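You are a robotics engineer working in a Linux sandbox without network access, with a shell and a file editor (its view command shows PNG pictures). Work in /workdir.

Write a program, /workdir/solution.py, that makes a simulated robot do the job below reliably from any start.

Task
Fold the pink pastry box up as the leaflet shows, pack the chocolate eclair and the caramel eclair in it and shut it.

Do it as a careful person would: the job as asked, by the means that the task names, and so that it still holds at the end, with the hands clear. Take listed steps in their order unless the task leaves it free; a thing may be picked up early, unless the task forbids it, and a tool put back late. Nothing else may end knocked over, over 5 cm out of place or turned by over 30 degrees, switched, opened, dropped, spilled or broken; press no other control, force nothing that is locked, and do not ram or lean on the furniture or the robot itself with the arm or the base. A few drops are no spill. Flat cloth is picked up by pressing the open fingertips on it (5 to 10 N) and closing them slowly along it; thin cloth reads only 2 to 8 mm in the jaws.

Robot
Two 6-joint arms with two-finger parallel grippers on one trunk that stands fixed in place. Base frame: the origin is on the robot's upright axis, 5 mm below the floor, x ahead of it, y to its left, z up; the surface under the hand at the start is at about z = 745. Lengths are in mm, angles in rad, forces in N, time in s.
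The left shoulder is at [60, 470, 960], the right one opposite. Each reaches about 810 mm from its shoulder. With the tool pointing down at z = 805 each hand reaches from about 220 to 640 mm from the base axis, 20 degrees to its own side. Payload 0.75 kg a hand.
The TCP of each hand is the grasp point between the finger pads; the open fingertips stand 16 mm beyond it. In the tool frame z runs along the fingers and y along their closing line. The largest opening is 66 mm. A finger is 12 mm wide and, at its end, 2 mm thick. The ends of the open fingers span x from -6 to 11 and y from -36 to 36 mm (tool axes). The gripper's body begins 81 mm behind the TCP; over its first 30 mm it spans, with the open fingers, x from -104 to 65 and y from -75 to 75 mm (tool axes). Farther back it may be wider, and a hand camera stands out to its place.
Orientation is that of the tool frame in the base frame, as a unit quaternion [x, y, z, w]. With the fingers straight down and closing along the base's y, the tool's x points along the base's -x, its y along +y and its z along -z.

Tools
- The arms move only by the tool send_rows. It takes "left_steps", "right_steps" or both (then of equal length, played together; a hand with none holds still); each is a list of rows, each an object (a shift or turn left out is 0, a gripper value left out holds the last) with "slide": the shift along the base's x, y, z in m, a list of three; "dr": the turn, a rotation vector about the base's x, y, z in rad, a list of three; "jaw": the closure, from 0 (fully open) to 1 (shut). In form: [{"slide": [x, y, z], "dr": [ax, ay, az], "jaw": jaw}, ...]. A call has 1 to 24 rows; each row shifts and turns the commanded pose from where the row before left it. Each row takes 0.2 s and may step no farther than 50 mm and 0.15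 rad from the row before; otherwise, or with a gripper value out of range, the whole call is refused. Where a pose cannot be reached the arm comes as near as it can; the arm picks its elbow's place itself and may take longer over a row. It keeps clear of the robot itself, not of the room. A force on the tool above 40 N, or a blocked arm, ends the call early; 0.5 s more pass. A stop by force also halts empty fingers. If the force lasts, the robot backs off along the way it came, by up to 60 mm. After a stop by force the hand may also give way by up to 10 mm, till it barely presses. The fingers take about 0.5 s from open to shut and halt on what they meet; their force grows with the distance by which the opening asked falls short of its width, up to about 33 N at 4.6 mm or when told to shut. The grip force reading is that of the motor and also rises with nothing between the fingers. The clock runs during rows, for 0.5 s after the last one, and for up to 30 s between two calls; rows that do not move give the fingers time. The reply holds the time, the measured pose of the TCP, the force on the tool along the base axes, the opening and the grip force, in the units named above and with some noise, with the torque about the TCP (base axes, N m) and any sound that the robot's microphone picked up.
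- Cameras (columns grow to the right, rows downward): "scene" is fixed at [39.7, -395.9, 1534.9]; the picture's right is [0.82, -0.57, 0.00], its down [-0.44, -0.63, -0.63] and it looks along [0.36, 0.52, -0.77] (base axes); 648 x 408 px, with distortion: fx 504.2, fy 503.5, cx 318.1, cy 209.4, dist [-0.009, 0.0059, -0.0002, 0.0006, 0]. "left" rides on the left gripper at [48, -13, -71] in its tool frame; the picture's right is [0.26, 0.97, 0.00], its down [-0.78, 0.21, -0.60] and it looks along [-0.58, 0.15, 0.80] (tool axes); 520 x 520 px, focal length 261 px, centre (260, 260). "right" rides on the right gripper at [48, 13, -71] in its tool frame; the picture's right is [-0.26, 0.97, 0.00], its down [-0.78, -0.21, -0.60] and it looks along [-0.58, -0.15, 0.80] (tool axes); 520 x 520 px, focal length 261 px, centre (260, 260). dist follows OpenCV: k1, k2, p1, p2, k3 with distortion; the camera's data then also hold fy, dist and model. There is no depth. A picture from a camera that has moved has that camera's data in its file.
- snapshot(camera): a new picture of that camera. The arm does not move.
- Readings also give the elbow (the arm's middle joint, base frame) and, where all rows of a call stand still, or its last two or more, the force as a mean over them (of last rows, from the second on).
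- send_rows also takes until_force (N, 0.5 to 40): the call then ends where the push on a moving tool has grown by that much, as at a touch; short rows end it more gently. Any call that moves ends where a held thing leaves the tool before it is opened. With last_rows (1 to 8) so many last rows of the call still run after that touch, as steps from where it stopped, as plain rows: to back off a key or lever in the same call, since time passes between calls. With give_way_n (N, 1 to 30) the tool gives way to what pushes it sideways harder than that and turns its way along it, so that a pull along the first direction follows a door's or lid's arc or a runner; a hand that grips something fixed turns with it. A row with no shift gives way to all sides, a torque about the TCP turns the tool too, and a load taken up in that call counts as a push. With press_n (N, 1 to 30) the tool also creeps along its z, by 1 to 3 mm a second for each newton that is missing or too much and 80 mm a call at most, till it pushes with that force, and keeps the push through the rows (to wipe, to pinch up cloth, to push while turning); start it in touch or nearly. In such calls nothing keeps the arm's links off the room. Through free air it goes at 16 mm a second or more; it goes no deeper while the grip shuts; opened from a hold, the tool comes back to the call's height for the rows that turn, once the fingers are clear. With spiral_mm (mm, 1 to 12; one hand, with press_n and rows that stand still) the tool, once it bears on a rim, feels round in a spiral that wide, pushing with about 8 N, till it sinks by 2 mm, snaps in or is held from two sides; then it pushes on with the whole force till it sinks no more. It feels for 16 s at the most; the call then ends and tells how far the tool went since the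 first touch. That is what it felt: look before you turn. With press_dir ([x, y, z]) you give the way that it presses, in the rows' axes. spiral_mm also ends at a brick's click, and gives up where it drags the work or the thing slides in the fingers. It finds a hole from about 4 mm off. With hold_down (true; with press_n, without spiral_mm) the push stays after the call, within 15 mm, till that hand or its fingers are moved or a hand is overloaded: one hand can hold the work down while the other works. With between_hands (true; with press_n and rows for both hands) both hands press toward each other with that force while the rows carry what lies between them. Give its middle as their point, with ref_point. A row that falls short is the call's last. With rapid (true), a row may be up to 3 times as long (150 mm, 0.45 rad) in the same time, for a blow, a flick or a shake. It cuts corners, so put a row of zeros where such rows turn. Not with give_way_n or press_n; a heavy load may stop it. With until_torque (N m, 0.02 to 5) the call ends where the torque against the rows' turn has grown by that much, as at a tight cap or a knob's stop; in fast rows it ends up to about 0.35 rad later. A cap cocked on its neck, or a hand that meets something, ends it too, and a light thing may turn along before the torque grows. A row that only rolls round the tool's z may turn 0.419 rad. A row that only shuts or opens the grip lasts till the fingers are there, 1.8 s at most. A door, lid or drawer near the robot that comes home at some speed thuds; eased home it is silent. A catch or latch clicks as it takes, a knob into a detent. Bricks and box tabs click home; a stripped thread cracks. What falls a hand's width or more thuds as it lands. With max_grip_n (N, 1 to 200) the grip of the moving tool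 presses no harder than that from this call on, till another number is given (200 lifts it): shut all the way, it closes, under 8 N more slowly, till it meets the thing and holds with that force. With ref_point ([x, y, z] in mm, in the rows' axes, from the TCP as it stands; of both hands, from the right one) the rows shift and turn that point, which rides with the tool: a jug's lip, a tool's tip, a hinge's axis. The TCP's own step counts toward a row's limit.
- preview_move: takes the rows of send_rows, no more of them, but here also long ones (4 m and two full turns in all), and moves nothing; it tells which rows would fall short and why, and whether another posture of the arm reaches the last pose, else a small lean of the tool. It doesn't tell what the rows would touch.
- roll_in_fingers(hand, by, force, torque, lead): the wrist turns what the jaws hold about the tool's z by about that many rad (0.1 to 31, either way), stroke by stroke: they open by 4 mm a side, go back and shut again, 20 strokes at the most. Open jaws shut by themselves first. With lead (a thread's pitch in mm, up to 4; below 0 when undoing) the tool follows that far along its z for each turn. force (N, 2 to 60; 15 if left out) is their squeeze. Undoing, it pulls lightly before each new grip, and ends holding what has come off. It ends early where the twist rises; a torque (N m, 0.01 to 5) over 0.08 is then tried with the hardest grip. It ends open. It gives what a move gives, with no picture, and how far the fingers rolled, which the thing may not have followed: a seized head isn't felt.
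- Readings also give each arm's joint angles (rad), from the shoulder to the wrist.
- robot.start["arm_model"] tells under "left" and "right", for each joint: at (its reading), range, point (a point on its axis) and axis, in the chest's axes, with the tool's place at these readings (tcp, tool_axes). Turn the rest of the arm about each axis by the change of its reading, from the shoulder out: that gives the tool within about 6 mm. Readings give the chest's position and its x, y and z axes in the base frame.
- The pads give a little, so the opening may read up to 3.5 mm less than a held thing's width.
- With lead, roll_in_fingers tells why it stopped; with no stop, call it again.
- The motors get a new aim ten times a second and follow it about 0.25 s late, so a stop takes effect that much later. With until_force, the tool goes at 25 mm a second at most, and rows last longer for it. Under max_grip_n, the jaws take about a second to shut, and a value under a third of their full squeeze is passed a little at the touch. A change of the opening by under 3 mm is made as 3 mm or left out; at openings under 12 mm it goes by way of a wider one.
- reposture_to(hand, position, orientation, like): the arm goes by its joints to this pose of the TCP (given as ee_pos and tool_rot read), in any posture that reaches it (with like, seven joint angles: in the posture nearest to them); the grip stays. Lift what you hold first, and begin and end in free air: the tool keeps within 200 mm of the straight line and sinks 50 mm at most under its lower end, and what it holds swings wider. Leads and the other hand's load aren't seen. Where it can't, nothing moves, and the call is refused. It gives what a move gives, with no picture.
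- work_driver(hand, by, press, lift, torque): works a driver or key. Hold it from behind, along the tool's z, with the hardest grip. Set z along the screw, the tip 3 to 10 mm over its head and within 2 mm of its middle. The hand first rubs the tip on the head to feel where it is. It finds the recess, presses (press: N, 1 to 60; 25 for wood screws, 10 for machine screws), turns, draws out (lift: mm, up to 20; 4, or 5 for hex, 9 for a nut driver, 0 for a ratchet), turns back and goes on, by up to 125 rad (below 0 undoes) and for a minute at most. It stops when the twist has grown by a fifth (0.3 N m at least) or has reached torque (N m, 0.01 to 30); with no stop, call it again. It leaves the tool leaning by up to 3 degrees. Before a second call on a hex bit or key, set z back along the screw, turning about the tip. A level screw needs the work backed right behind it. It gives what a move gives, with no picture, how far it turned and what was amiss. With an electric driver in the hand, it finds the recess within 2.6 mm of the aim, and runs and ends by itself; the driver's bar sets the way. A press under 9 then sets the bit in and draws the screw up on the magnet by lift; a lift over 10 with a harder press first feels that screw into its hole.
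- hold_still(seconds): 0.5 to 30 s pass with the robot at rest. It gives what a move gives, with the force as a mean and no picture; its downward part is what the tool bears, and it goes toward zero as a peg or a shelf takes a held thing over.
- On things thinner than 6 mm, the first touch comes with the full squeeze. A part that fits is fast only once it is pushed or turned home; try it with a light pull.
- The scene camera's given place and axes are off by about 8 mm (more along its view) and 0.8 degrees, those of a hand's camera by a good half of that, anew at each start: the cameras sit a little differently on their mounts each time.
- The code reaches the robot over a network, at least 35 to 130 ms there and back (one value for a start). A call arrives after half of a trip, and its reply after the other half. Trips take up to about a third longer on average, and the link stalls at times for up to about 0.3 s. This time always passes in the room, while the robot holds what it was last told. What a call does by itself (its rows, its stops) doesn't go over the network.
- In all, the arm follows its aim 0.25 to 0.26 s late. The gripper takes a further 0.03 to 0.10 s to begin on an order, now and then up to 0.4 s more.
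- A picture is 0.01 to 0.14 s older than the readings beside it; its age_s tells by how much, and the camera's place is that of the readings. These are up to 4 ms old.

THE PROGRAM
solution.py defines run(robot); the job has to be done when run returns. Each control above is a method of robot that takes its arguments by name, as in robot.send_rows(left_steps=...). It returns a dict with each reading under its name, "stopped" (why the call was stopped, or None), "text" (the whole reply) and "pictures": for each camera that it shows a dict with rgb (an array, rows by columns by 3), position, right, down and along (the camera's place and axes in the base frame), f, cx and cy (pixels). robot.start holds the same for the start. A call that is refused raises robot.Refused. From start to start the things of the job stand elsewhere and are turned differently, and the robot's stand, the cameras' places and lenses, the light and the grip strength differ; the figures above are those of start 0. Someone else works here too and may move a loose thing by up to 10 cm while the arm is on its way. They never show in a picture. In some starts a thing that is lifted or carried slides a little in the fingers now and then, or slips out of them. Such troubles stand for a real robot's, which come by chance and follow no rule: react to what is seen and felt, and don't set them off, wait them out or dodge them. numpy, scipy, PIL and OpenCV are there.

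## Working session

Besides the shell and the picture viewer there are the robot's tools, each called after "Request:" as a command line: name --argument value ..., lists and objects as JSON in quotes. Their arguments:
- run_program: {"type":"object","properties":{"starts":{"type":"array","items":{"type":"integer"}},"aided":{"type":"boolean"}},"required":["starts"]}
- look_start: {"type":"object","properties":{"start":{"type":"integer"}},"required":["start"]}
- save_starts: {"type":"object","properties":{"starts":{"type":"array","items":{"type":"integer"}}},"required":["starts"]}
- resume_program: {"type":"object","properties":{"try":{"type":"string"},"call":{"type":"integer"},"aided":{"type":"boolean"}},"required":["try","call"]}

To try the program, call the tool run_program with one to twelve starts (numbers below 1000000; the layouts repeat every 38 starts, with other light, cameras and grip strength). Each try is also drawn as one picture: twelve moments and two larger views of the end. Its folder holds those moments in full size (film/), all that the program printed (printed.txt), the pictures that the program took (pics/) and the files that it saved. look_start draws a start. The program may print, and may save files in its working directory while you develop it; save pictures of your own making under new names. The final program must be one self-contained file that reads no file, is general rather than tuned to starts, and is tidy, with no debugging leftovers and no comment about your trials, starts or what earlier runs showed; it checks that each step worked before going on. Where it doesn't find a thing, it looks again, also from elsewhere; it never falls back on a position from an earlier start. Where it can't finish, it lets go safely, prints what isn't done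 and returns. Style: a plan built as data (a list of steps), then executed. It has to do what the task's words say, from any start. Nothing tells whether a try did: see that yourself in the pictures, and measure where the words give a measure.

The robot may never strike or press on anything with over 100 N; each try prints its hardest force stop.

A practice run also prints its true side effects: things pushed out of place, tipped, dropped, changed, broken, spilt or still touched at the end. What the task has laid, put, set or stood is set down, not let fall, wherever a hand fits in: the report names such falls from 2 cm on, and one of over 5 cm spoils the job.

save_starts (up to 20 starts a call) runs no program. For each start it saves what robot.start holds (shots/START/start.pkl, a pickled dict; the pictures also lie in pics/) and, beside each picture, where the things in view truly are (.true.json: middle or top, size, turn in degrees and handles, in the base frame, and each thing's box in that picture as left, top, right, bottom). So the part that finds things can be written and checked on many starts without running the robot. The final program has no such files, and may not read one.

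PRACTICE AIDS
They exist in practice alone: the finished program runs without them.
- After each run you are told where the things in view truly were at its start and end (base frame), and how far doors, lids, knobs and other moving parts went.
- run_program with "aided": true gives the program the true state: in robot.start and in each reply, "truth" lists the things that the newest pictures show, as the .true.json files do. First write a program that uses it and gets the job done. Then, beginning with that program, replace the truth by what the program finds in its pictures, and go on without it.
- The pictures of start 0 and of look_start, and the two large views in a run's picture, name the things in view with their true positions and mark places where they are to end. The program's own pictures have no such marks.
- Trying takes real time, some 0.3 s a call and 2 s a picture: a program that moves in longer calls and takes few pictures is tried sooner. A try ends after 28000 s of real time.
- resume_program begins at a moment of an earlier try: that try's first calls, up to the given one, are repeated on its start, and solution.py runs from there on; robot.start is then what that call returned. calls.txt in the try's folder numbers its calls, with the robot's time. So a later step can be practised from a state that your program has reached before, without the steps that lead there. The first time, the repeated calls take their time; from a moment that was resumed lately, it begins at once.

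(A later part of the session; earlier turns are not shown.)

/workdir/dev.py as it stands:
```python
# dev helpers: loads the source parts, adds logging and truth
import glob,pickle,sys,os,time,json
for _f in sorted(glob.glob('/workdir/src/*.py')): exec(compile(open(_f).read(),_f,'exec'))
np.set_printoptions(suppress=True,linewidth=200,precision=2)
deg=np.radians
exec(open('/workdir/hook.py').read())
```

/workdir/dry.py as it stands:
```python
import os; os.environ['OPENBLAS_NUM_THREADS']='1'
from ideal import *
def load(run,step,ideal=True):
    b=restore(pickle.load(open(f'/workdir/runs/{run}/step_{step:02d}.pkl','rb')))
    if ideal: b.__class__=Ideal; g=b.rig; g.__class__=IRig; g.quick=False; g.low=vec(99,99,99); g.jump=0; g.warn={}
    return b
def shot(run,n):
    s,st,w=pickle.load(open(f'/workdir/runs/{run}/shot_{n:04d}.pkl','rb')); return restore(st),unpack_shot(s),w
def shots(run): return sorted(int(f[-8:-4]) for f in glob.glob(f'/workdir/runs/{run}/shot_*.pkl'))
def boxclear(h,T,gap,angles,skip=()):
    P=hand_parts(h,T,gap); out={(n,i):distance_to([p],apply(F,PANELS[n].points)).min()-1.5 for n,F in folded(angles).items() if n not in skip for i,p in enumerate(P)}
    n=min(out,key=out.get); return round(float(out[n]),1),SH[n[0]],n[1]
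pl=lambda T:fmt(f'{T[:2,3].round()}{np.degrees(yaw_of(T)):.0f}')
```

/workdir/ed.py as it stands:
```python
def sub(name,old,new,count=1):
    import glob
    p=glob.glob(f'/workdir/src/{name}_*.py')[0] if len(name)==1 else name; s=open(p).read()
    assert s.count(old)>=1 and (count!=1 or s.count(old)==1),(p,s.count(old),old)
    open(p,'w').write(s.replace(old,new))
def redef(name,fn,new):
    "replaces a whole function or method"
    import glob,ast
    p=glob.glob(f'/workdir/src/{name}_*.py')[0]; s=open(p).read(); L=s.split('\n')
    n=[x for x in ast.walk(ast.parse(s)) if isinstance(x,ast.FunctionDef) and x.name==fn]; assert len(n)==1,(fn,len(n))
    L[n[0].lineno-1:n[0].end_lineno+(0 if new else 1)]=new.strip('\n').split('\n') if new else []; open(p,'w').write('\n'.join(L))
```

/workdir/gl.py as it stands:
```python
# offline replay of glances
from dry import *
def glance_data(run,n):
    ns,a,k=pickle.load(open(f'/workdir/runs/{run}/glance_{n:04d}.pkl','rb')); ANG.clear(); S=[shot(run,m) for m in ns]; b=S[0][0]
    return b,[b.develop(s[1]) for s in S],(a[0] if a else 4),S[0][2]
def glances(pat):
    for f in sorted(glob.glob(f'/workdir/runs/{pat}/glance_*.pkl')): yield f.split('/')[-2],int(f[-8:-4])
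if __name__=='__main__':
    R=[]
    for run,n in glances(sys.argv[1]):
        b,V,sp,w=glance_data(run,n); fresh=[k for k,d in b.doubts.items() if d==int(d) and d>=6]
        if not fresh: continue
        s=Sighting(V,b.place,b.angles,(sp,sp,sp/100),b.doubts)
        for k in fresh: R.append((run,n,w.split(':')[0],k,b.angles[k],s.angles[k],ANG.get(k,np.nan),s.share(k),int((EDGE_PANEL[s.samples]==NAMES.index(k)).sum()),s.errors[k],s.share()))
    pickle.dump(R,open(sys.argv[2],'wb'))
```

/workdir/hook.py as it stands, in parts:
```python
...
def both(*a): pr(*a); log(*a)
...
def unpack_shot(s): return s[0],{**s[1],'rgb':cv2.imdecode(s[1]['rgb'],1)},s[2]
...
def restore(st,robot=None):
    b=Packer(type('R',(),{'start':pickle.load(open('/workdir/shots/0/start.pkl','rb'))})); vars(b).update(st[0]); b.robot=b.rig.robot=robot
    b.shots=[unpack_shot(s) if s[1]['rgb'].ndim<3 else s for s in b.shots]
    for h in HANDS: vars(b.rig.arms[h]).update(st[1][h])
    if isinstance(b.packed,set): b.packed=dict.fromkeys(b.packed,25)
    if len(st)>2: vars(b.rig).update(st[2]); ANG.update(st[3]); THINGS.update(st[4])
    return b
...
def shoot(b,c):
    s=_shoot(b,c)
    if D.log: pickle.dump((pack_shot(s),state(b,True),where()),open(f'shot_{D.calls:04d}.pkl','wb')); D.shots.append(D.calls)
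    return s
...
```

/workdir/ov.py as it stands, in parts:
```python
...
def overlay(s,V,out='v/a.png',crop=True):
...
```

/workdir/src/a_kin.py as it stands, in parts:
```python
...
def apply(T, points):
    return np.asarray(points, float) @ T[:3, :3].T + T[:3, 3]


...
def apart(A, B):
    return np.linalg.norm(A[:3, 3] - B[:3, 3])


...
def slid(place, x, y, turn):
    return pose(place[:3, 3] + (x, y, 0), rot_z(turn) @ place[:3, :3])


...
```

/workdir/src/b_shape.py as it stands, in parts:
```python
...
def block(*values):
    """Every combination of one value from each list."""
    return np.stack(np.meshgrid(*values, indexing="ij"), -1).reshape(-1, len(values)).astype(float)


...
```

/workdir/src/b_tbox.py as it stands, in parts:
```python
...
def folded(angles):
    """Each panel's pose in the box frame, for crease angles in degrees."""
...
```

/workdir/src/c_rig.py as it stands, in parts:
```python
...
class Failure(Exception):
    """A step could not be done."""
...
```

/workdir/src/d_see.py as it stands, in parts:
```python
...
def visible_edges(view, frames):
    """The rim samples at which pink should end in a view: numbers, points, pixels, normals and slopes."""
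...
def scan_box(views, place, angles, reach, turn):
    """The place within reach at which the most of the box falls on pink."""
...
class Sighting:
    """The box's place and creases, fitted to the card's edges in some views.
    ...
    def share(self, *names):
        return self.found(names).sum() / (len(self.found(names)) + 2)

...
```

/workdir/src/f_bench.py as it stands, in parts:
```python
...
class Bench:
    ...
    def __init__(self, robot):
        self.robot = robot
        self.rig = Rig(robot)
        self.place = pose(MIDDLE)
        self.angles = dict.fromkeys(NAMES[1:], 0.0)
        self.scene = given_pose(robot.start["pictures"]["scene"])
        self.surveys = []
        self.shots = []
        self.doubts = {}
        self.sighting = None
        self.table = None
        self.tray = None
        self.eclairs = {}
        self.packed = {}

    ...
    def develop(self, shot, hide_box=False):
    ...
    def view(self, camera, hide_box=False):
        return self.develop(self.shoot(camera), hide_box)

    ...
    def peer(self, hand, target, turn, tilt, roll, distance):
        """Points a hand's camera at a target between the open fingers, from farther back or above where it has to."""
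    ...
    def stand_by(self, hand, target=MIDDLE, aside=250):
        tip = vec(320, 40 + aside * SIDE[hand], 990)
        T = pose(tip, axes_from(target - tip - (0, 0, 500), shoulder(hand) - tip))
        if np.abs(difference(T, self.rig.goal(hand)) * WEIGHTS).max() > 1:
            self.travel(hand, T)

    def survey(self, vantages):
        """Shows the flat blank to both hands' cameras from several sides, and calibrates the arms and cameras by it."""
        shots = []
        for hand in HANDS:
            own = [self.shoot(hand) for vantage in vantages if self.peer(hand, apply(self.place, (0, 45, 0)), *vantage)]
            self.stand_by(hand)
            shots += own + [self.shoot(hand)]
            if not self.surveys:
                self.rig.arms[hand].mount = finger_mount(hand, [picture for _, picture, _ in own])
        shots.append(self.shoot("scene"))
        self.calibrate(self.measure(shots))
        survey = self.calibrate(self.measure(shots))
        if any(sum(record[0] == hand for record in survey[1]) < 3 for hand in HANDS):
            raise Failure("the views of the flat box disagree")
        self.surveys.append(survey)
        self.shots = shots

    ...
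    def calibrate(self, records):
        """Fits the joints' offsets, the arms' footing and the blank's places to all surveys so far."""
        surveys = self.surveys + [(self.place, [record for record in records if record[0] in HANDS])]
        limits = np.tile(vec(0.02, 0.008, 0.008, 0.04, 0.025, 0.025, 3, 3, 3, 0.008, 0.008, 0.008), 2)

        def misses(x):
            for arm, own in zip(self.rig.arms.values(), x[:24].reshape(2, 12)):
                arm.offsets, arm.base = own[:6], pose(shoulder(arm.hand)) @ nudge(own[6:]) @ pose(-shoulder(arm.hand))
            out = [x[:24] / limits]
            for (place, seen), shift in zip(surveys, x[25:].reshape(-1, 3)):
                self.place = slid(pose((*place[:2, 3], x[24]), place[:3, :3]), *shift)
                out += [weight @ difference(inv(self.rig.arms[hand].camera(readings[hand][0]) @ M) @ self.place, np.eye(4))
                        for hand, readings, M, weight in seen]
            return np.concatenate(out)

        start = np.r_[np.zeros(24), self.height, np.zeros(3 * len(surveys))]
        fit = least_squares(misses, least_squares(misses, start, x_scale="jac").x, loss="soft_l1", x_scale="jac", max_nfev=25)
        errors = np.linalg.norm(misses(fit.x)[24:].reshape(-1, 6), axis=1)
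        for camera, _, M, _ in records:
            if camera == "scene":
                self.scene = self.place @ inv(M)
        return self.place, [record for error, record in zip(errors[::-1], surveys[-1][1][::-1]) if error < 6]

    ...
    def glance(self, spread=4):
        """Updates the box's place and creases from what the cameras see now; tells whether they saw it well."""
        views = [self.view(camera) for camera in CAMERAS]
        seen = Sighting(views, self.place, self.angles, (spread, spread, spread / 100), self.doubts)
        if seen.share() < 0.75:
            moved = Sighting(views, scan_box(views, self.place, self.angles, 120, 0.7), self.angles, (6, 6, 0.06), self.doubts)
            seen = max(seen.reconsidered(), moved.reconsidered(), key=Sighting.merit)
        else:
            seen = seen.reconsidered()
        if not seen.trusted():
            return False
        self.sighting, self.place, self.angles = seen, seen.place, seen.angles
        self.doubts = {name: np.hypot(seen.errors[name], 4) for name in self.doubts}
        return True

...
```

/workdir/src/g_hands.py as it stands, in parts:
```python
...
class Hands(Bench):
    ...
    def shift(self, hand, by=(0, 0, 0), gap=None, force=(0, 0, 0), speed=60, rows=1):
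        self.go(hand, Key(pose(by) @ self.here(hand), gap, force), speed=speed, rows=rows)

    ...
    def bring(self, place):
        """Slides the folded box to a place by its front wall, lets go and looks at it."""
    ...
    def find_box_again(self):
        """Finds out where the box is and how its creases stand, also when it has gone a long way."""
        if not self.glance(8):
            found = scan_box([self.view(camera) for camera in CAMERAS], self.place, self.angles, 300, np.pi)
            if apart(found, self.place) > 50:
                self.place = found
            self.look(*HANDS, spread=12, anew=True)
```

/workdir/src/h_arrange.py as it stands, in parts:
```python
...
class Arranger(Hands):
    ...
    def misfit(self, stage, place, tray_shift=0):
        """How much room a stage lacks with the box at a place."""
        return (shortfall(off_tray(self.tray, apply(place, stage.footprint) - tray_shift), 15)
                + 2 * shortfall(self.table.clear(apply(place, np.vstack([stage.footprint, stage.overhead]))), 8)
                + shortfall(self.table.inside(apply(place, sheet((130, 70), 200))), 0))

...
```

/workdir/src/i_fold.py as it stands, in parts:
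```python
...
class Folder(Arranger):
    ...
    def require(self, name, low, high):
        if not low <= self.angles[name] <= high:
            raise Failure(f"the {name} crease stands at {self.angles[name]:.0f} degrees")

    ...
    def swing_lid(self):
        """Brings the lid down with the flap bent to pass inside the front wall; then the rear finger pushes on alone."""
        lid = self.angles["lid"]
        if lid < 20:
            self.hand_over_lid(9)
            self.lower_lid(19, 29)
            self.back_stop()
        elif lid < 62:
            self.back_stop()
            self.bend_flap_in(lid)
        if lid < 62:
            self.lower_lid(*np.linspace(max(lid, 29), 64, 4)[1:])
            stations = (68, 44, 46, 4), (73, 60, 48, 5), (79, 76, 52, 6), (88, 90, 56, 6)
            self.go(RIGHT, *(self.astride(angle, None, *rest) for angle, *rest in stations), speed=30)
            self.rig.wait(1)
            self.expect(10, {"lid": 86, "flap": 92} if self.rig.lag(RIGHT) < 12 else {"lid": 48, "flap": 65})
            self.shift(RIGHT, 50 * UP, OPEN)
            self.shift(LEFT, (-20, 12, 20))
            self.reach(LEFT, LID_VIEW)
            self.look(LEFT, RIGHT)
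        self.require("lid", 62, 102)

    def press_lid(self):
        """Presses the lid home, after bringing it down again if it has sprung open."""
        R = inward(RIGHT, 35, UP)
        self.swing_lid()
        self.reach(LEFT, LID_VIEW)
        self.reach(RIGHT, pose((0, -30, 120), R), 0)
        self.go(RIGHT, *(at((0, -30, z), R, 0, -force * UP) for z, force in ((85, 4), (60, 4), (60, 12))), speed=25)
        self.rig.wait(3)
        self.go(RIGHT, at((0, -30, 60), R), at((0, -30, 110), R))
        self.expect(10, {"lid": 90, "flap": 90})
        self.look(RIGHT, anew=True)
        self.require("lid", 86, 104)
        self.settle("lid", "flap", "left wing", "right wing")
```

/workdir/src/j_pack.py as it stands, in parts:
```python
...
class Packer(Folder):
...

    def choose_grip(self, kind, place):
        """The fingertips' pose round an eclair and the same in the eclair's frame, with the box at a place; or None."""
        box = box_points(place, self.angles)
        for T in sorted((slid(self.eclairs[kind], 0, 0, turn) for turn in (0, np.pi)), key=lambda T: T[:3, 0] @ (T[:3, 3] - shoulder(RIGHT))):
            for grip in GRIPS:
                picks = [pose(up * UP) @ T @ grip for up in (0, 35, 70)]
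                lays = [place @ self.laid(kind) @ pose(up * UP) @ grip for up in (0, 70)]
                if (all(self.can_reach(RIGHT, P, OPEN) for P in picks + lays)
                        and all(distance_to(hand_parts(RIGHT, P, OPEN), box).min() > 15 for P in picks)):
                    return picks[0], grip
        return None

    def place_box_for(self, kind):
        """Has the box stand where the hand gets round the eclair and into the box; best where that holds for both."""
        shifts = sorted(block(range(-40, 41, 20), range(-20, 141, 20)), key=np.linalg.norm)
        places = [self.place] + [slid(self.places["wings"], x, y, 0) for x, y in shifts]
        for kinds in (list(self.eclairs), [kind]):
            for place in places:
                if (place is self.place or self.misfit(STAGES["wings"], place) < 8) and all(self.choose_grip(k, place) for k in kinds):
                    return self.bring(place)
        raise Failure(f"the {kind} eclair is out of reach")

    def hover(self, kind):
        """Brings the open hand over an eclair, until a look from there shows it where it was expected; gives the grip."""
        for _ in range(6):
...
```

```bash
cd /workdir && python - <<'EOF'
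from ed import *
sub('j','def choose_grip(self, kind, place):','def choose_grip(self, kind, place, room=15):')
sub('j','box).min() > 15 for P in picks','box).min() > room for P in picks')
redef('j','place_box_for','''
    def place_box_for(self, kind):
        """Has the box stand where the hand gets round the eclair and into the box; best where that holds for both."""
        shifts = sorted(block(range(-40, 41, 20), range(-20, 141, 20)), key=np.linalg.norm)
        places = [slid(self.places["wings"], x, y, 0) for x, y in shifts]
        places = [place for place in places if apart(place, self.place) > 22 and self.misfit(STAGES["wings"], place) < 8]
        for kinds, room in ((list(self.eclairs), 25), ([kind], 25), ([kind], 16)):
            for place in [self.place] + places:
                if all(self.choose_grip(k, place, room) for k in kinds):
                    return self.bring(place)
        raise Failure(f"the {kind} eclair is out of reach")
''')
sub('i','''            self.shift(RIGHT, 50 * UP, OPEN)
''','''            self.doubts = {name: doubt for name, doubt in self.doubts.items() if not name.endswith("wing")}
            self.shift(RIGHT, 50 * UP, OPEN)
''')
sub('i','self.require("lid", 62, 102)','self.require("lid", 62, LID_SHUT)')
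sub('i','self.require("lid", 86, 104)','self.require("lid", 86, LID_SHUT)')
EOF
cat arr2.py; cat > t2.py <<'EOF'
from gl import *
for run,n in glances(sys.argv[1]):
    ns,a,k=pickle.load(open(f'/workdir/runs/{run}/glance_{n:04d}.pkl','rb')); w=pickle.load(open(f'/workdir/runs/{run}/shot_{ns[0]:04d}.pkl','rb'))[2]
    if not (w.startswith(('press_lid','swing_lid')) and 'look' in w): continue
    b,V,sp,w=glance_data(run,n); b.doubts={k:d for k,d in b.doubts.items() if not k.endswith('wing')}; e=b.angles['lid']; b.angles['right wing']=max(b.angles['right wing'],95)
    it=iter(V); b.view=lambda c:next(it); ok=b.glance(sp); s=b.sighting
    pr(run[4:],n,w.split(':')[0],ok,round(e),'->',round(b.angles['lid']),ANG['lid'],ok and (round(s.share(),2),round(s.errors['lid'],1))); sys.stdout.flush()
EOF
(python t2.py '065_start1[23]*' > a0.txt &  python t2.py '065_start1[45]*' > a1.txt; python t2.py 064_start132 >> a1.txt; wait); cat a0.txt a1.txt | sed 's/np.float64//g'
```

```text
from arr import *
import dev
dev.find_eclair=lambda v,k,p,r:p; dev.shows_eclair=lambda *a:True
A.view=lambda *a,**k:None
A.look_at_tray=lambda s:setattr(s,'eclairs',{k:s.tray@T for k,T in s.rel.items() if k not in s.packed})
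for s in map(int,sys.argv[1:]):
    b,T=make(s); o=[s]; t=time.time()
    if len(b.eclairs)<2: pr(s,'no truth'); continue
    try:
        b.rig.quick=True; b.make_room(); b.rig.quick=False; o+=['by',b.tray_moved[:2].round()]; b.place=b.places['walls']; b.angles.update(ERECT); b.rig.quick=True
        for h in HANDS: b.stand_by(h)
        b.rig.quick=False; b.hold_front(LEFT,15); o+=[pl(b.place)]
        for k in KINDS: b.pack(k); o+=[k[:4],pl(b.place)]
        b.rig.quick=True
        for h in HANDS: b.stand_by(h)
        b.rig.quick=False
        b.place=b.places['lid']; b.angles.update({'lid':90,'flap':90,'left wing':95,'right wing':95}); b.return_tray(); o+=['end',pl(b.place)]
    except Failure as e: o+=[e,[f'{f.name}:{f.lineno}' for f in traceback.extract_tb(e.__traceback__)][1:-1]]
    pr(*o,b.rig.warn or '',round(time.time()-t)); sys.stdout.flush()
start121 516 swing_lid False 86 -> 86 91.3 False
start121 521 swing_lid True 86 -> 92 91.3 ((0.57), (6.6))
start121 526 swing_lid True 86 -> 92 91.3 ((0.58), (8.5))
start121 536 press_lid True 90 -> 92 91.4 ((0.51), (7.7))
start121 540 press_lid True 90 -> 92 91.4 ((0.54), (10.4))
start121 545 press_lid True 90 -> 92 91.4 ((0.54), (13.4))
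start121 604 press_lid True 90 -> 92 91.5 ((0.48), (7.8))
start121 608 press_lid True 90 -> 92 91.5 ((0.53), (10.3))
start121 613 press_lid True 90 -> 92 91.5 ((0.58), (6.4))
start121 672 press_lid False 90 -> 90 91.5 False
start121 676 press_lid True 90 -> 92 91.5 ((0.54), (9.9))
start121 681 press_lid True 90 -> 92 91.5 ((0.59), (5.7))
start132 565 swing_lid True 86 -> 85 91.3 ((0.84), (0.5))
start132 575 press_lid True 90 -> 92 91.5 ((0.83), (7.8))
start132 579 press_lid True 90 -> 92 91.5 ((0.88), (9.9))
start132 584 press_lid True 90 -> 92 91.5 ((0.88), (12.9))
start132 643 press_lid True 90 -> 92 91.5 ((0.78), (7.8))
start132 647 press_lid True 90 -> 92 91.5 ((0.84), (9.8))
start132 652 press_lid True 90 -> 92 91.5 ((0.92), (13.1))
start132 711 press_lid True 90 -> 92 91.5 ((0.81), (7.8))
start132 715 press_lid True 90 -> 92 91.5 ((0.81), (9.8))
start132 720 press_lid True 90 -> 92 91.5 ((0.88), (12.8))
start135 504 swing_lid True 86 -> 84 91.3 ((0.79), (0.5))
start135 514 press_lid True 90 -> 92 91.5 ((0.77), (6.6))
start135 518 press_lid True 90 -> 92 91.5 ((0.83), (8.0))
start135 523 press_lid True 90 -> 92 91.5 ((0.83), (9.4))
start135 582 press_lid True 90 -> 92 91.5 ((0.8), (6.6))
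start135 586 press_lid True 90 -> 92 91.5 ((0.84), (8.0))
start135 591 press_lid True 90 -> 92 91.5 ((0.84), (9.1))
start137 497 swing_lid True 86 -> 92 91.3 ((0.67), (10.0))
start138 501 swing_lid True 86 -> 92 91.3 ((0.65), (10.1))
start139 599 swing_lid True 86 -> 85 91.3 ((0.75), (0.5))
start139 610 press_lid True 90 -> 92 91.5 ((0.82), (5.9))
start139 614 press_lid True 90 -> 92 91.5 ((0.84), (6.5))
start139 619 press_lid True 90 -> 92 91.5 ((0.78), (7.5))
start140 511 swing_lid True 86 -> 92 91.3 ((0.69), (9.5))
start143 521 swing_lid True 86 -> 86 91.3 ((0.74), (0.4))
start143 531 press_lid True 90 -> 92 91.5 ((0.76), (6.0))
start143 535 press_lid True 90 -> 92 91.5 ((0.79), (6.8))
start143 540 press_lid True 90 -> 92 91.5 ((0.78), (7.7))
start143 599 press_lid True 90 -> 92 91.5 ((0.77), (6.0))
start145 518 swing_lid True 86 -> 85 91.3 ((0.84), (0.4))
start145 528 press_lid True 90 -> 92 91.5 ((0.75), (6.4))
start151 514 swing_lid True 86 -> 86 91.3 ((0.82), (0.4))
start151 524 press_lid True 90 -> 92 91.5 ((0.82), (5.9))
start132 523 swing_lid True 50 -> 47 45.1 ((0.84), (0.2))
start132 550 swing_lid True 86 -> 59 57.1 ((0.71), (0.3))
start132 555 swing_lid True 86 -> 92 49.2 ((0.74), (6.2))
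```

```bash
cd /workdir && python ov.py 065_121 516,536 | cut -c1-100
```

```text
516 0.47 [(66, 93), (42, 48), (30, 152)] {'left wing': 104, 'lid': 86, 'right wing': 106, 'flap': 90
516 0.5 [(67, 90), (59, 72), (35, 160)] {'left wing': 104, 'lid': 92, 'right wing': 106, 'flap': 90}
{'left wing': (104, 4), 'lid': (86, 10), 'right wing': (106, 5), 'flap': (92, 10)}
536 0.51 [(67, 88), (109, 127), (23, 174)] {'left wing': 104, 'lid': 92, 'right wing': 106, 'flap': 
536 0.51 [(67, 88), (109, 127), (23, 174)] {'left wing': 104, 'lid': 92, 'right wing': 106, 'flap': 
{'left wing': (104, 6), 'lid': (90, 10), 'right wing': (106, 6), 'flap': (90, 10)}
```

View /workdir/v/a.png

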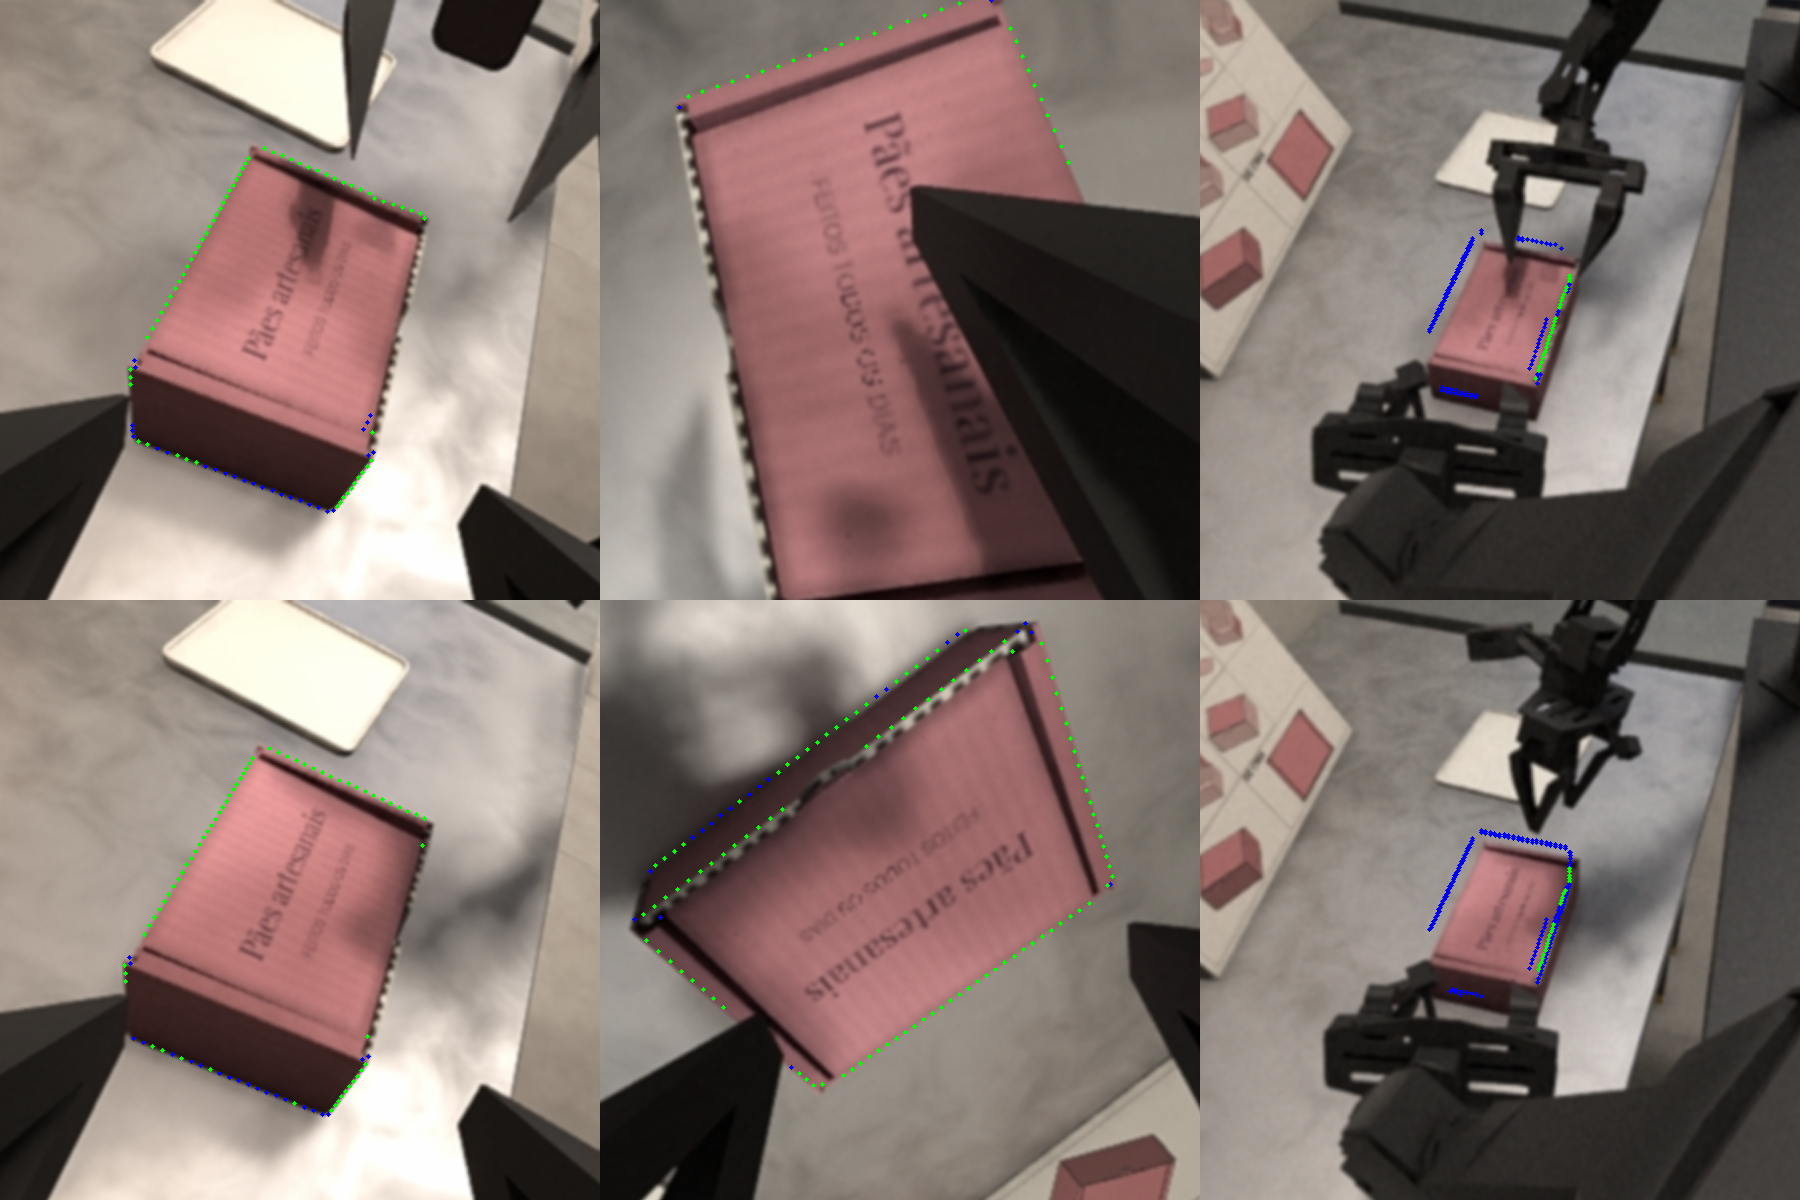

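```bash
cd /workdir && cat > t3.py <<'EOF'
from dry import *
ims=[]
for d in sorted(glob.glob('runs/06[345]_start*')):
    run=d[5:]; o=[]
    for n in shots(run):
        if n>200: break
        s,st,w=pickle.load(open(f'{d}/shot_{n:04d}.pkl','rb'))
        if s[0]=='scene' and w.startswith('survey'):
            b,s,w=shot(run,n); v=b.develop(s)
            g=Sighting([v],scan_box([v],b.place,{},60,.16),{},(1e-3,1e-3,1e-5),{},(15,.012)); o.append((round(float(g.share()),2),int(g.matched.sum())))
            if g.share()<=.75 or g.matched.sum()<=60:
                import ov; ims.append(cv2.resize(ov.overlay(g,[v]),(400,400)))
    if any(a<=.8 or m<=80 for a,m in o): pr(run,o)
if ims: cv2.imwrite('v/a.png',np.hstack(ims[:5])[...,::-1])
EOF
python t3.py
```

```text
063_start82 [(0.5, 101), (0.98, 242)]
064_start121 [(0.0, 0), (0.5, 20)]
064_start127 [(0.63, 153), (0.95, 233)]
064_start132 [(0.91, 126), (0.8, 64)]
065_start121 [(0.0, 0), (0.5, 20)]
065_start132 [(0.91, 125), (0.67, 54)]
065_start137 [(0.9, 130), (0.55, 40)]
065_start140 [(0.29, 36), (0.25, 18)]
065_start145 [(0.95, 163), (0.64, 65)]
065_start151 [(0.21, 41), (0.93, 161)]
```

View /workdir/v/a.png

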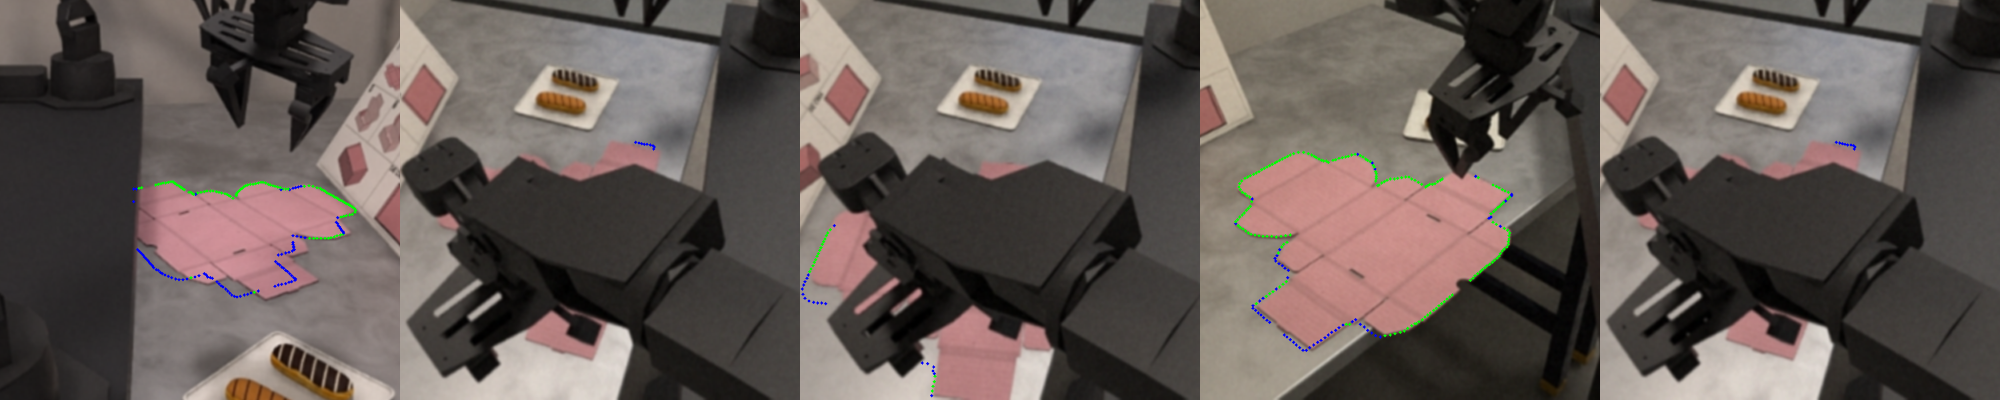

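```bash
cd /workdir && cat > t3.py <<'EOF'
from dry import *
for run in ('065_start121','065_start132','065_start137','065_start140','065_start145','065_start151','063_start82'):
    S=[(n,*pickle.load(open(f'runs/{run}/shot_{n:04d}.pkl','rb'))) for n in shots(run) if n<200]
    pic=next(unpack_shot(s)[1] for n,s,st,w in S if s[0]=='scene'); o=[]
    for n,s,st,w in S:
        if w.startswith('survey'):
            b=restore(st); v=b.develop(('scene',pic,s[2])); o.append(s[0][0]+str(len(visible_edges(v,b.place@np.array(list(folded({}).values())))[0])))
    pr(run,*o)
EOF
python t3.py
```

```text
065_start121 l169 l50 l162 l167 l151 l248 l22 r15 r21 r22 r0 r0 r0 r22 s22 l172 l124 l211 l111 l155 l121 l49 r49 r49 r49 r49 r49 r49 r49 s49
065_start132 l141 l60 l99 l154 l130 l196 l148 r148 r148 r148 r148 r148 r148 r148 s148 l138 l11 l122 l64 l122 l9 l67 r67 r67 r68 r68 r68 r68 r68 s68
065_start137 l172 l55 l146 l185 l152 l246 l147 r146 r146 r146 r146 r146 r146 r146 s146 l167 l38 l203 l84 l190 l31 l82 r82 r84 r84 r84 r84 r84 r84 s84
065_start140 l159 l39 l127 l173 l148 l237 l142 r141 r141 r141 r141 r141 r141 r142 s142 l166 l50 l173 l95 l146 l32 l87 r87 r87 r87 r87 r87 r87 r88 s88
065_start145 l163 l127 l144 l221 l163 l205 l176 r176 r176 r176 r176 r176 r176 r175 s175 l130 l108 l186 l102 l187 l119 l98 r73 r82 r65 r92 r61 r94 r99 s99
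065_start151 l207 l206 l234 l215 l184 l239 l198 r198 r187 r189 r198 r180 r198 r198 s198 l198 l178 l208 l203 l221 l167 l170 r153 r159 r164 r163 r153 r170 r170 s170
063_start82 l206 l206 l206 l206 l206 l206 l206 r206 r163 r148 r185 r206 r206 r206 s206 l179 l179 l179 l179 l179 l179 l179 r236 r176 r207 r192 r204 r193 r245 s245
```

```bash
cd /workdir && python - <<'EOF'
from ed import *
sub('f','''            own = [self.shoot(hand) for vantage in vantages if self.peer(hand, apply(self.place, (0, 45, 0)), *vantage)]
            self.stand_by(hand)
''','''            own = []
            for vantage in vantages:
                if self.peer(hand, apply(self.place, (0, 45, 0)), *vantage):
                    own.append(self.shoot(hand))
                    shots += [self.shoot("scene")] if len(own) == 1 else []
            self.stand_by(hand)
''')
sub('f','''        for camera, _, M, _ in records:
            if camera == "scene":
                self.scene = self.place @ inv(M)
''','''        for camera, _, M, _ in sorted(records, key=lambda record: np.linalg.det(record[3])):
            if camera == "scene":
                self.scene, self.cameras = self.place @ inv(M), CAMERAS
''')
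sub('f','''        self.surveys = []
''','''        self.cameras = HANDS
        self.surveys = []
''')
sub('f','views = [self.view(camera) for camera in CAMERAS]','views = [self.view(camera) for camera in self.cameras]')
sub('g','scan_box([self.view(camera) for camera in CAMERAS]','scan_box([self.view(camera) for camera in self.cameras]')
sub('hook.py',"vars(b).update(st[0]);","b.cameras=CAMERAS; vars(b).update(st[0]);")
EOF
sed -n 30,300p src/i_fold.py
```

```text
        level = self.sinking(hand)
        self.go(hand, key(length, level, (0, aside, -2) - push * out), speed=10)
        self.go(hand, *arc(np.degrees(vec(2, 4, 6, 8) / length)), speed=10)
        if angle:
            self.go(hand, *arc(np.arange(np.degrees(12 / length), angle + 1, 4)), speed=40)
        self.go(hand, key(length + 8, 1 + 0.6 * max(8, length * sin(angle))), speed=30, rows=3)

    def pry_up(self, name, *how):
        """Pries until the panel's edge stays high enough for a finger to slip under it."""
        crease, y, length, push, *rest = how
        for more in (0, 2, 4):
            if self.angles[name] > 12:
                return
            self.pry(LEFT, crease, y, length, push + more, *rest)
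            self.expect(12, {name: 14})
            self.shift(LEFT, (-10, 0, 60), speed=100)
            self.look(LEFT)
        self.require(name, 12, 70)

    def grip_wing(self):
        """Takes the lid by its left wing."""
        later = [Key(self.wing_grip(back, 0, 45 - 0.4 * back)) for back in range(20, 141, 20)]
        if self.angles["back"] < 15:
            if self.angles["left wing"] <= 12:
                self.pin_down(RIGHT, 45, 155, tool(150, 42, (1, -1, 0)))
                self.pry_up("left wing", 71.9, 165, 45.8, 9, 3, 45)
            self.pin_down(RIGHT, 60, -22, tool(152, 50, (1, -0.35, 0)))
            self.look(LEFT)
            R = inward(LEFT, 50, FRONTWARD)
            first, *under = (finger_at(vec(x, 165, z), R, -UP, 40) for x, z in ((-135, 22), (-125, 9), (-92, 7)))
            self.reach(LEFT, first.T, 40, later)
            self.go(LEFT, *under)
            self.angles["left wing"] = 45
        else:
            self.pin_down(RIGHT, 60, -22, tool(152, 50, (1, -0.35, 0)))
            self.reach(LEFT, self.wing_grip() @ pose((0, 0, -50)), 40, later)
            self.go(LEFT, Key(self.wing_grip()))
        self.go(LEFT, Key(self.wing_grip(), 0), rows=6)
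        self.check_grip(LEFT, "wing")

    def wing_grip(self, *angles):
        """The left hand's pose on the wing, for angles of the back wall, the lid and the wing."""
        return self.frame("left wing", **dict(zip(("back", "lid", "left wing"), angles))) @ pose((-85, 168, CARD / 2), inward(LEFT, 90, FRONTWARD))

    def raise_back(self):
        """Rolls the lid over the floor, presses the back wall down on it and bends the lid out of the way."""
        def pressing(angle, off, force=(0, 0, 0), R=tool(205, 38, FRONTWARD)):
            return at(apply(self.frame("back", back=angle), (20, 98, -off)), R, None, force)

        self.grip_wing()
        start = vec(*(self.angles[name] for name in ("back", "lid", "left wing")))
        self.expect(30, {"back": 60, "lid": 0, "left wing": 10})
        self.go(LEFT, *(Key(self.wing_grip(*angles)) for angles in np.linspace(start, (110, 0, -12), 12)), Key(self.wing_grip(120, 0, -12)))
        self.check_grip(LEFT, "wing")
        self.holding[RIGHT], T = None, self.here(RIGHT)
        self.go(RIGHT, Key(T), Key(pose(10 * UP) @ T), at((150, -10, 40), T[:3, :3]), at((175, -5, 70), T[:3, :3]), speed=120)
        self.go(LEFT, Key(self.wing_grip(130, 0, -12), None, -UP), Key(self.wing_grip(140, 0, -12), None, -2 * UP))
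        self.angles["back"] = 135
        self.reach(RIGHT, pose((130, 30, 110), tool(205, 38, FRONTWARD)), 0, [pressing(155, 3), pressing(100, 4, R=tool(210, 55, FRONTWARD))])
        self.angles["back"] = 80
        self.go(RIGHT, pressing(135, 25), pressing(136, 3), speed=80)
        self.together({RIGHT: [pressing(angle, 3, (0, -4, -force)) for angle, force in ((143, 8), (149, 13), (155, 16))],
                       LEFT: [Key(self.wing_grip(*angles)) for angles in ((143, -5, -12), (149, -28, -10), (155, -56, -4))]}, 40)
        for force in (20, 24):
            if self.sinking(RIGHT) > 2:
                self.go(RIGHT, pressing(155, 3, (0, -3, -force)), rows=4)
        self.rig.wait(4.6)
        self.together({RIGHT: [pressing(145, 3, (0, -3, -8)), pressing(135, 3, (0, -2, -3)),
                               pressing(120, 4, (0, -1, -1), tool(210, 45, FRONTWARD)), pressing(100, 4, R=tool(210, 55, FRONTWARD))],
                       LEFT: [Key(self.wing_grip(back, lid, 0)) for back, lid in ((145, -38), (135, -30), (120, -28), (100, -28))]}, 50)
        self.go(RIGHT, at((100, 68, 52), tool(200, 55, FRONTWARD)), at((170, 68, 65), tool(180, 50, FRONTWARD)), speed=120)
        self.expect(12, {"back": 85, "lid": -24, "left wing": 8, "right wing": 0, "left back ear": -15, "right back ear": -15})
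        self.check_grip(LEFT, "wing")
        self.place = self.places["walls"]
        self.go(LEFT, Key(self.wing_grip(90, -26, 5)))
        self.shift(LEFT, gap=40)
        self.shift(LEFT, (-55, 0, 0))
        self.look(*HANDS, spread=10, anew=True)
        self.require("back", 70, 100)

    def raise_front(self):
        """Rolls the front wall up by its ear, eases it to let the fingers slip on along it, and keeps hold of it."""
        def under(x, z, gap=40):
            return finger_at(vec(x, -88, z), inward(LEFT, np.interp(gap, (12, 40), (50, 55)), FRONTWARD), -UP, gap)

        def rolled(angle, x, gap, force=0):
            R = inward(LEFT, np.interp(angle, (20, 70), (50, 45)), (0, -cos(angle), sin(angle)))
            wall = self.frame("front", front=angle)
            return finger_at(apply(wall, (x, -88, 0)), R, -wall[:3, 2], gap, force * wall[:3, 2])

        self.pin_down(RIGHT, 36, -15, rolled_tool(170, 41, -90))
        if self.angles["front"] < 25:
            self.pry_up("left front ear", 80, -72, 47.3, 7, 1.5, 46, 1)
            self.reach(LEFT, under(-140, 20).T, 40, [rolled(20, -80, 12), rolled(90, -40, 12)])
            self.go(LEFT, under(-132, 9), under(-110, 8), under(-94, 6.5, 30), under(-83, 7, 13), speed=40)
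            self.expect(25, {"front": 45, "left front ear": 15})
            self.go(LEFT, *(rolled(angle, -80, 12, 3.5) for angle in range(20, 91, 10)), speed=40)
            self.go(LEFT, rolled(62, -82, 22), rolled(62, -62, 22), speed=40)
        else:
            entry = rolled(self.angles["front"] - 18, -64, 40)
            self.reach(LEFT, pose((-80, 0, 0)) @ entry.T, 40, [entry, rolled(90, -40, 22)])
            self.go(LEFT, entry, rolled(62, -60, 30, 3), speed=40)
        self.go(LEFT, rolled(78, -52, 22, 2), rolled(90, -40, 22, 3), speed=40)
        self.go(LEFT, at((-40, -51.5, 37), inward(LEFT, 45, UP), 0, (0, 1, 0)), rows=5)
        self.holding[LEFT] = "front"
        self.check_grip(LEFT, "front wall")
        self.shift(LEFT, force=-2 * UP)
        self.let_go(RIGHT)
        self.shift(LEFT, force=-7 * UP, rows=3)
        self.expect(8, {"front": 88})
        self.look(RIGHT, anew=True)
        self.require("front", 70, 100)

    def steady(self, hand):
        """Has the other hand hold the front wall, and frees this one."""
        other = OTHER[hand]
        if self.holding[other] != "front" or self.holding[hand]:
            self.hold_front(other, 15 if self.angles[other + " outer"] > 60 else 24)
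            self.let_go(hand)
            self.expect(6, {"front": 88})
            self.look(hand, anew=True)

    def fold_ear(self, hand, wall):
        """Sweeps an ear round with the shut fingers. A back wall that nothing holds yet leans out under the push."""
        s, name = -SIDE[hand], f"{hand} {wall} ear"
        R = inward(hand, 42, (s, 0.5, -1)) if wall == "front" else tool(90 + 73 * s, 51, (0, 1, 0))

        def pushing(angle, force=0):
            leaning = 68 if wall == "back" and not self.locked else self.angles[wall]
            angles = {name: angle, wall: np.interp(angle, (70, 140), (self.angles[wall], leaning))}
            return Key(touching(name, angles, (s * 114, 84 if wall == "back" else -84), R), 0, force * folded(angles)[name][:3, 2])

        self.steady(hand)
        start = self.angles[name]
        ready = pushing(start - 15).T
        self.reach(hand, ready @ pose((0, 0, -60)), 0, [pushing(60), pushing(155)])
        self.expect(25, {name: 85})
        self.go(hand, Key(ready), *(pushing(angle, 1.5) for angle in np.linspace(start + 15, 155, 10)))
        self.rig.wait(3)
        self.go(hand, *(pushing(angle) for angle in np.linspace(135, 60, 6)), speed=80)
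        self.draw_back(hand, 35)
        self.expect(12, {name: 85} if self.locked else {name: 85, wall: self.angles[wall]})
        self.look(hand, anew=True)
        self.require(name, 65, 110)

    def straighten_back(self, hand):
        """Pushes the back wall upright again by a wing; folding its ears makes it lean out."""
        R = inward(hand, 60, -FRONTWARD)
        self.steady(hand)
        for beyond in (102, 108, 114):
            if self.angles["back"] > 84:
                break
            keys = [at(apply(self.frame(hand + " wing", back=angle), (-SIDE[hand] * 105, 168, -6)), R)
                    for angle in np.linspace(self.angles["back"] - 8, beyond, 6)]
            self.reach(hand, keys[0].T @ pose((0, 0, -40)), 0)
            self.go(hand, *keys)
            self.go(hand, *keys[4:1:-1])
            self.draw_back(hand, 45)
            self.expect(8, {"back": 85, "lid": self.angles["lid"], hand + " wing": self.angles[hand + " wing"]})
            self.look(hand, anew=True)
        self.require("back", 78, 97)

    def side_keys(self, hand, y, *stations):
        """A station: the finger (1 outer, -1 inner), its way out and up, the tilt, the opening, the push out and up."""
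        out = vec(-SIDE[hand], 0, 0)
        return [finger_at(out * x + (0, y, z), rot((np.interp(x, (90, 150), (0.38, 0)), 0, 0)) @ inward(hand, tilt, FRONTWARD),
                          finger * out, gap, outward * out + upward * UP) for finger, x, z, tilt, gap, outward, upward in stations]

    def raise_side(self, hand):
        """Gets a finger under a side's far edge, rolls the outer wall upright and bends the inner wall over into the box."""
        def rolling(outer, bend=38, out=20, off=2, force=2):
            a = outer + bend
            return (1, 83.2 + 62 * cos(outer) + out * cos(a) + off * sin(a), 1.5 + 62 * sin(outer) + out * sin(a) - off * cos(a),
                    55, 50, -force * sin(a), force * cos(a))

        def run(*stations, y=-15, speed=50):
            self.go(hand, *self.side_keys(hand, y, *stations), speed=speed)

        def enter(station):
            self.reach(hand, self.side_keys(hand, -15, station)[0].T, station[4], later)
            self.expect(30, {hand + " outer": 30, hand + " top": 40, hand + " inner": 20})

        outer, bend = self.angles[hand + " outer"], self.angles[hand + " top"] + self.angles[hand + " inner"]
        later = self.side_keys(hand, -15, rolling(15), rolling(90), (-1, 79, 16, 0, 0, 0, 0))
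        if outer > 30 and bend > 65:
            x, z = 93 + 48 * cos(outer), 42 * sin(outer) - 5
            enter((1, x + 35, z + 50, 35, OPEN, 0, 0))
            return run((1, x, z, 35, OPEN, 0, 0), (1, 92, 42, 35, OPEN, -2, 0), (1, 96, 44, 15, 62, -1, -1))
        if 62 * sin(outer) + 53 * sin(outer + bend) > 30:
            enter(rolling(outer, bend / 2, 85, 8, 0))
            run(rolling(outer, bend, 45, 12, 0), rolling(outer + 5, bend, 25))
        else:
            self.pry(hand, 144, -24, 54.1, 8, 2.3, 0, later=later)
            run((1, 205, 7, 25, OPEN, 0, 0), y=-24)
            run((1, 203, 0, 25, OPEN, 0, -2), y=-24, speed=30)
            level = self.sinking(hand)
            run((1, 197.5, level, 25, OPEN, -7, -1), y=-24, speed=10)
            run((1, 197, level + 8, 25, OPEN, -7, 1.5), y=-24, speed=12)
            self.expect(30, {hand + " outer": 30, hand + " top": 20, hand + " inner": 20})
            run((1, 195, 20, 34, OPEN, -6, 2), (1, 187, 38, 50, OPEN, -3, 2), (1, 165, 45, 55, 58, -2, 1.5), y=-24, speed=30)
        run(*(rolling(angle) for angle in np.linspace(max(30, outer + 10), 90, 5)))
        run((1, 56, 77, 50, 40, -1, -3))
        run((1, 50, 77, 35, 0, -1, -2.5), (-1, 44, 77, 10, 0, -1, -2.5))
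        run((-1, 44, 77, 10, 60, -1, -2.5))

    def push_tab(self, hand):
        """Squeezes a rolled side together, so that its tab rides on the floor, and drags the tab into its slot with a light grip."""
        self.go(hand, *self.side_keys(hand, -15, (-1, 79, 18, 0, 0, 0, 0)), speed=50, rows=5)
        self.check_grip(hand, "side wall", 3)
        self.rig.grip(hand, 0, 9)
        self.rig.wait(0.6)
        self.shift(hand, -3 * UP, force=-16 * UP, rows=4)
        self.shift(hand, -4 * UP, force=-18 * UP, rows=6)
        self.shift(hand, 2 * UP)
        self.rig.grip(hand, 20, 200)

    def tab_is_home(self):
        return any("click" in sound for sound in self.rig.sounds)

    def tuck_side(self, hand):
        """Turns the inner wall down inside the ears, and pushes its tab until it clicks into the slot in the floor."""
        def run(*stations, rows):
            self.go(hand, *self.side_keys(hand, -15, *stations), speed=50, rows=rows)

        self.expect(20, {hand + " outer": 50, hand + " top": 47, hand + " inner": 60})
        run((-1, 40, 60, 10, 60, 0, -2.5), (-1, 45, 42, 8, 50, 1, -2.5), (-1, 56, 27, 4, 35, 1.5, -2), rows=10)
        run((-1, 60, 19, 2, 30, 2, -1), (-1, 63, 16.5, 2, 24, 2, -1), rows=4)
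        for _ in range(3):
            self.push_tab(hand)
            if self.tab_is_home():
                self.expect(6, {hand + " outer": 90, hand + " top": 90, hand + " inner": 90})
                return self.shift(hand, (0, -15, 65), 30)
            run((-1, 69, 21, 0, 20, 0, 0), rows=3)
        raise Failure(f"the {hand} tab does not click into its slot")

    def press_ridge(self, hand):
        ridge = self.side_keys(hand, -5, (1, 78, 60, 0, 0, 0, 0))[0].T
        self.reach(hand, pose(18 * UP) @ ridge, 0)
        for force in (8, 14, 20):
            self.go(hand, Key(pose(2 * UP) @ ridge), Key(ridge, 0, -force * UP), speed=30)
            if self.tab_is_home():
                break
        self.go(hand, Key(ridge), Key(pose((0, -10, 30)) @ ridge))

    def fold_side(self, hand):
        """Rolls a side over its two ears, which have to stand clear of it, and locks it."""
        self.steady(hand)
        if self.angles[hand + " outer"] < 75:
            for wall in ("back", "front"):
                if self.angles[f"{hand} {wall} ear"] < 76 and self.angles[hand + " outer"] < 15:
                    self.fold_ear(hand, wall)
            self.straighten_back(hand)
            self.raise_side(hand)
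            self.rig.sounds.clear()
            self.tuck_side(hand)
        self.press_ridge(hand)
        self.expect(4, {"back": 89, "front": 89, f"{hand} front ear": 90, f"{hand} back ear": 90})
        self.expect(8, {hand + " outer": 90, hand + " top": 90, hand + " inner": 90})
        self.look(hand, anew=True)
        self.require(hand + " outer", 75, 110)
        self.locked.add(hand)
        self.settle("front", "back", *(f"{hand} {part}" for part in ("front ear", "back ear", "outer", "top", "inner")))

    def twist(self, hand, name, spot, pointing, camera_side, angle):
        """Pinches a panel of the lid near its free edge and turns it about its crease."""
        def key(a, gap=0):
            return Key(self.frame(name, **{name: a}) @ pose((*spot, CARD / 2), axes_from((*pointing, 0), (*camera_side, 0))), gap)

        start, rest = self.angles[name], 0.56 * angle
        self.reach(hand, key(start).T @ pose((0, 0, -45)), 30, [key(a) for a in np.linspace(start, angle, 5)])
        self.go(hand, key(start, 30), key(start))
```

```bash
cd /workdir
cat stub.sh; ./stub.sh "until=99,tries=3"; timeout 500 python arr2.py 35 34 2>&1 | tail -3; rm -rf old/src_066; cp -r src old/src_066
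```

```text
#!/bin/sh
# usage: stub.sh "until=5, tries=2"
printf 'import sys; sys.path.insert(0,"/workdir")\nimport dev\ndef run(robot): dev.dev_run(robot,%s)\n' "$1" > /workdir/solution.py
35 by [10 -30] [400 135]-94 choc [332 20]-90 cara [332 20]-90 end [388 25]-97 5
34 by [0 0] [400 135]-94 choc [352 0]-90 cara [352 0]-90 end [388 25]-97 5
```

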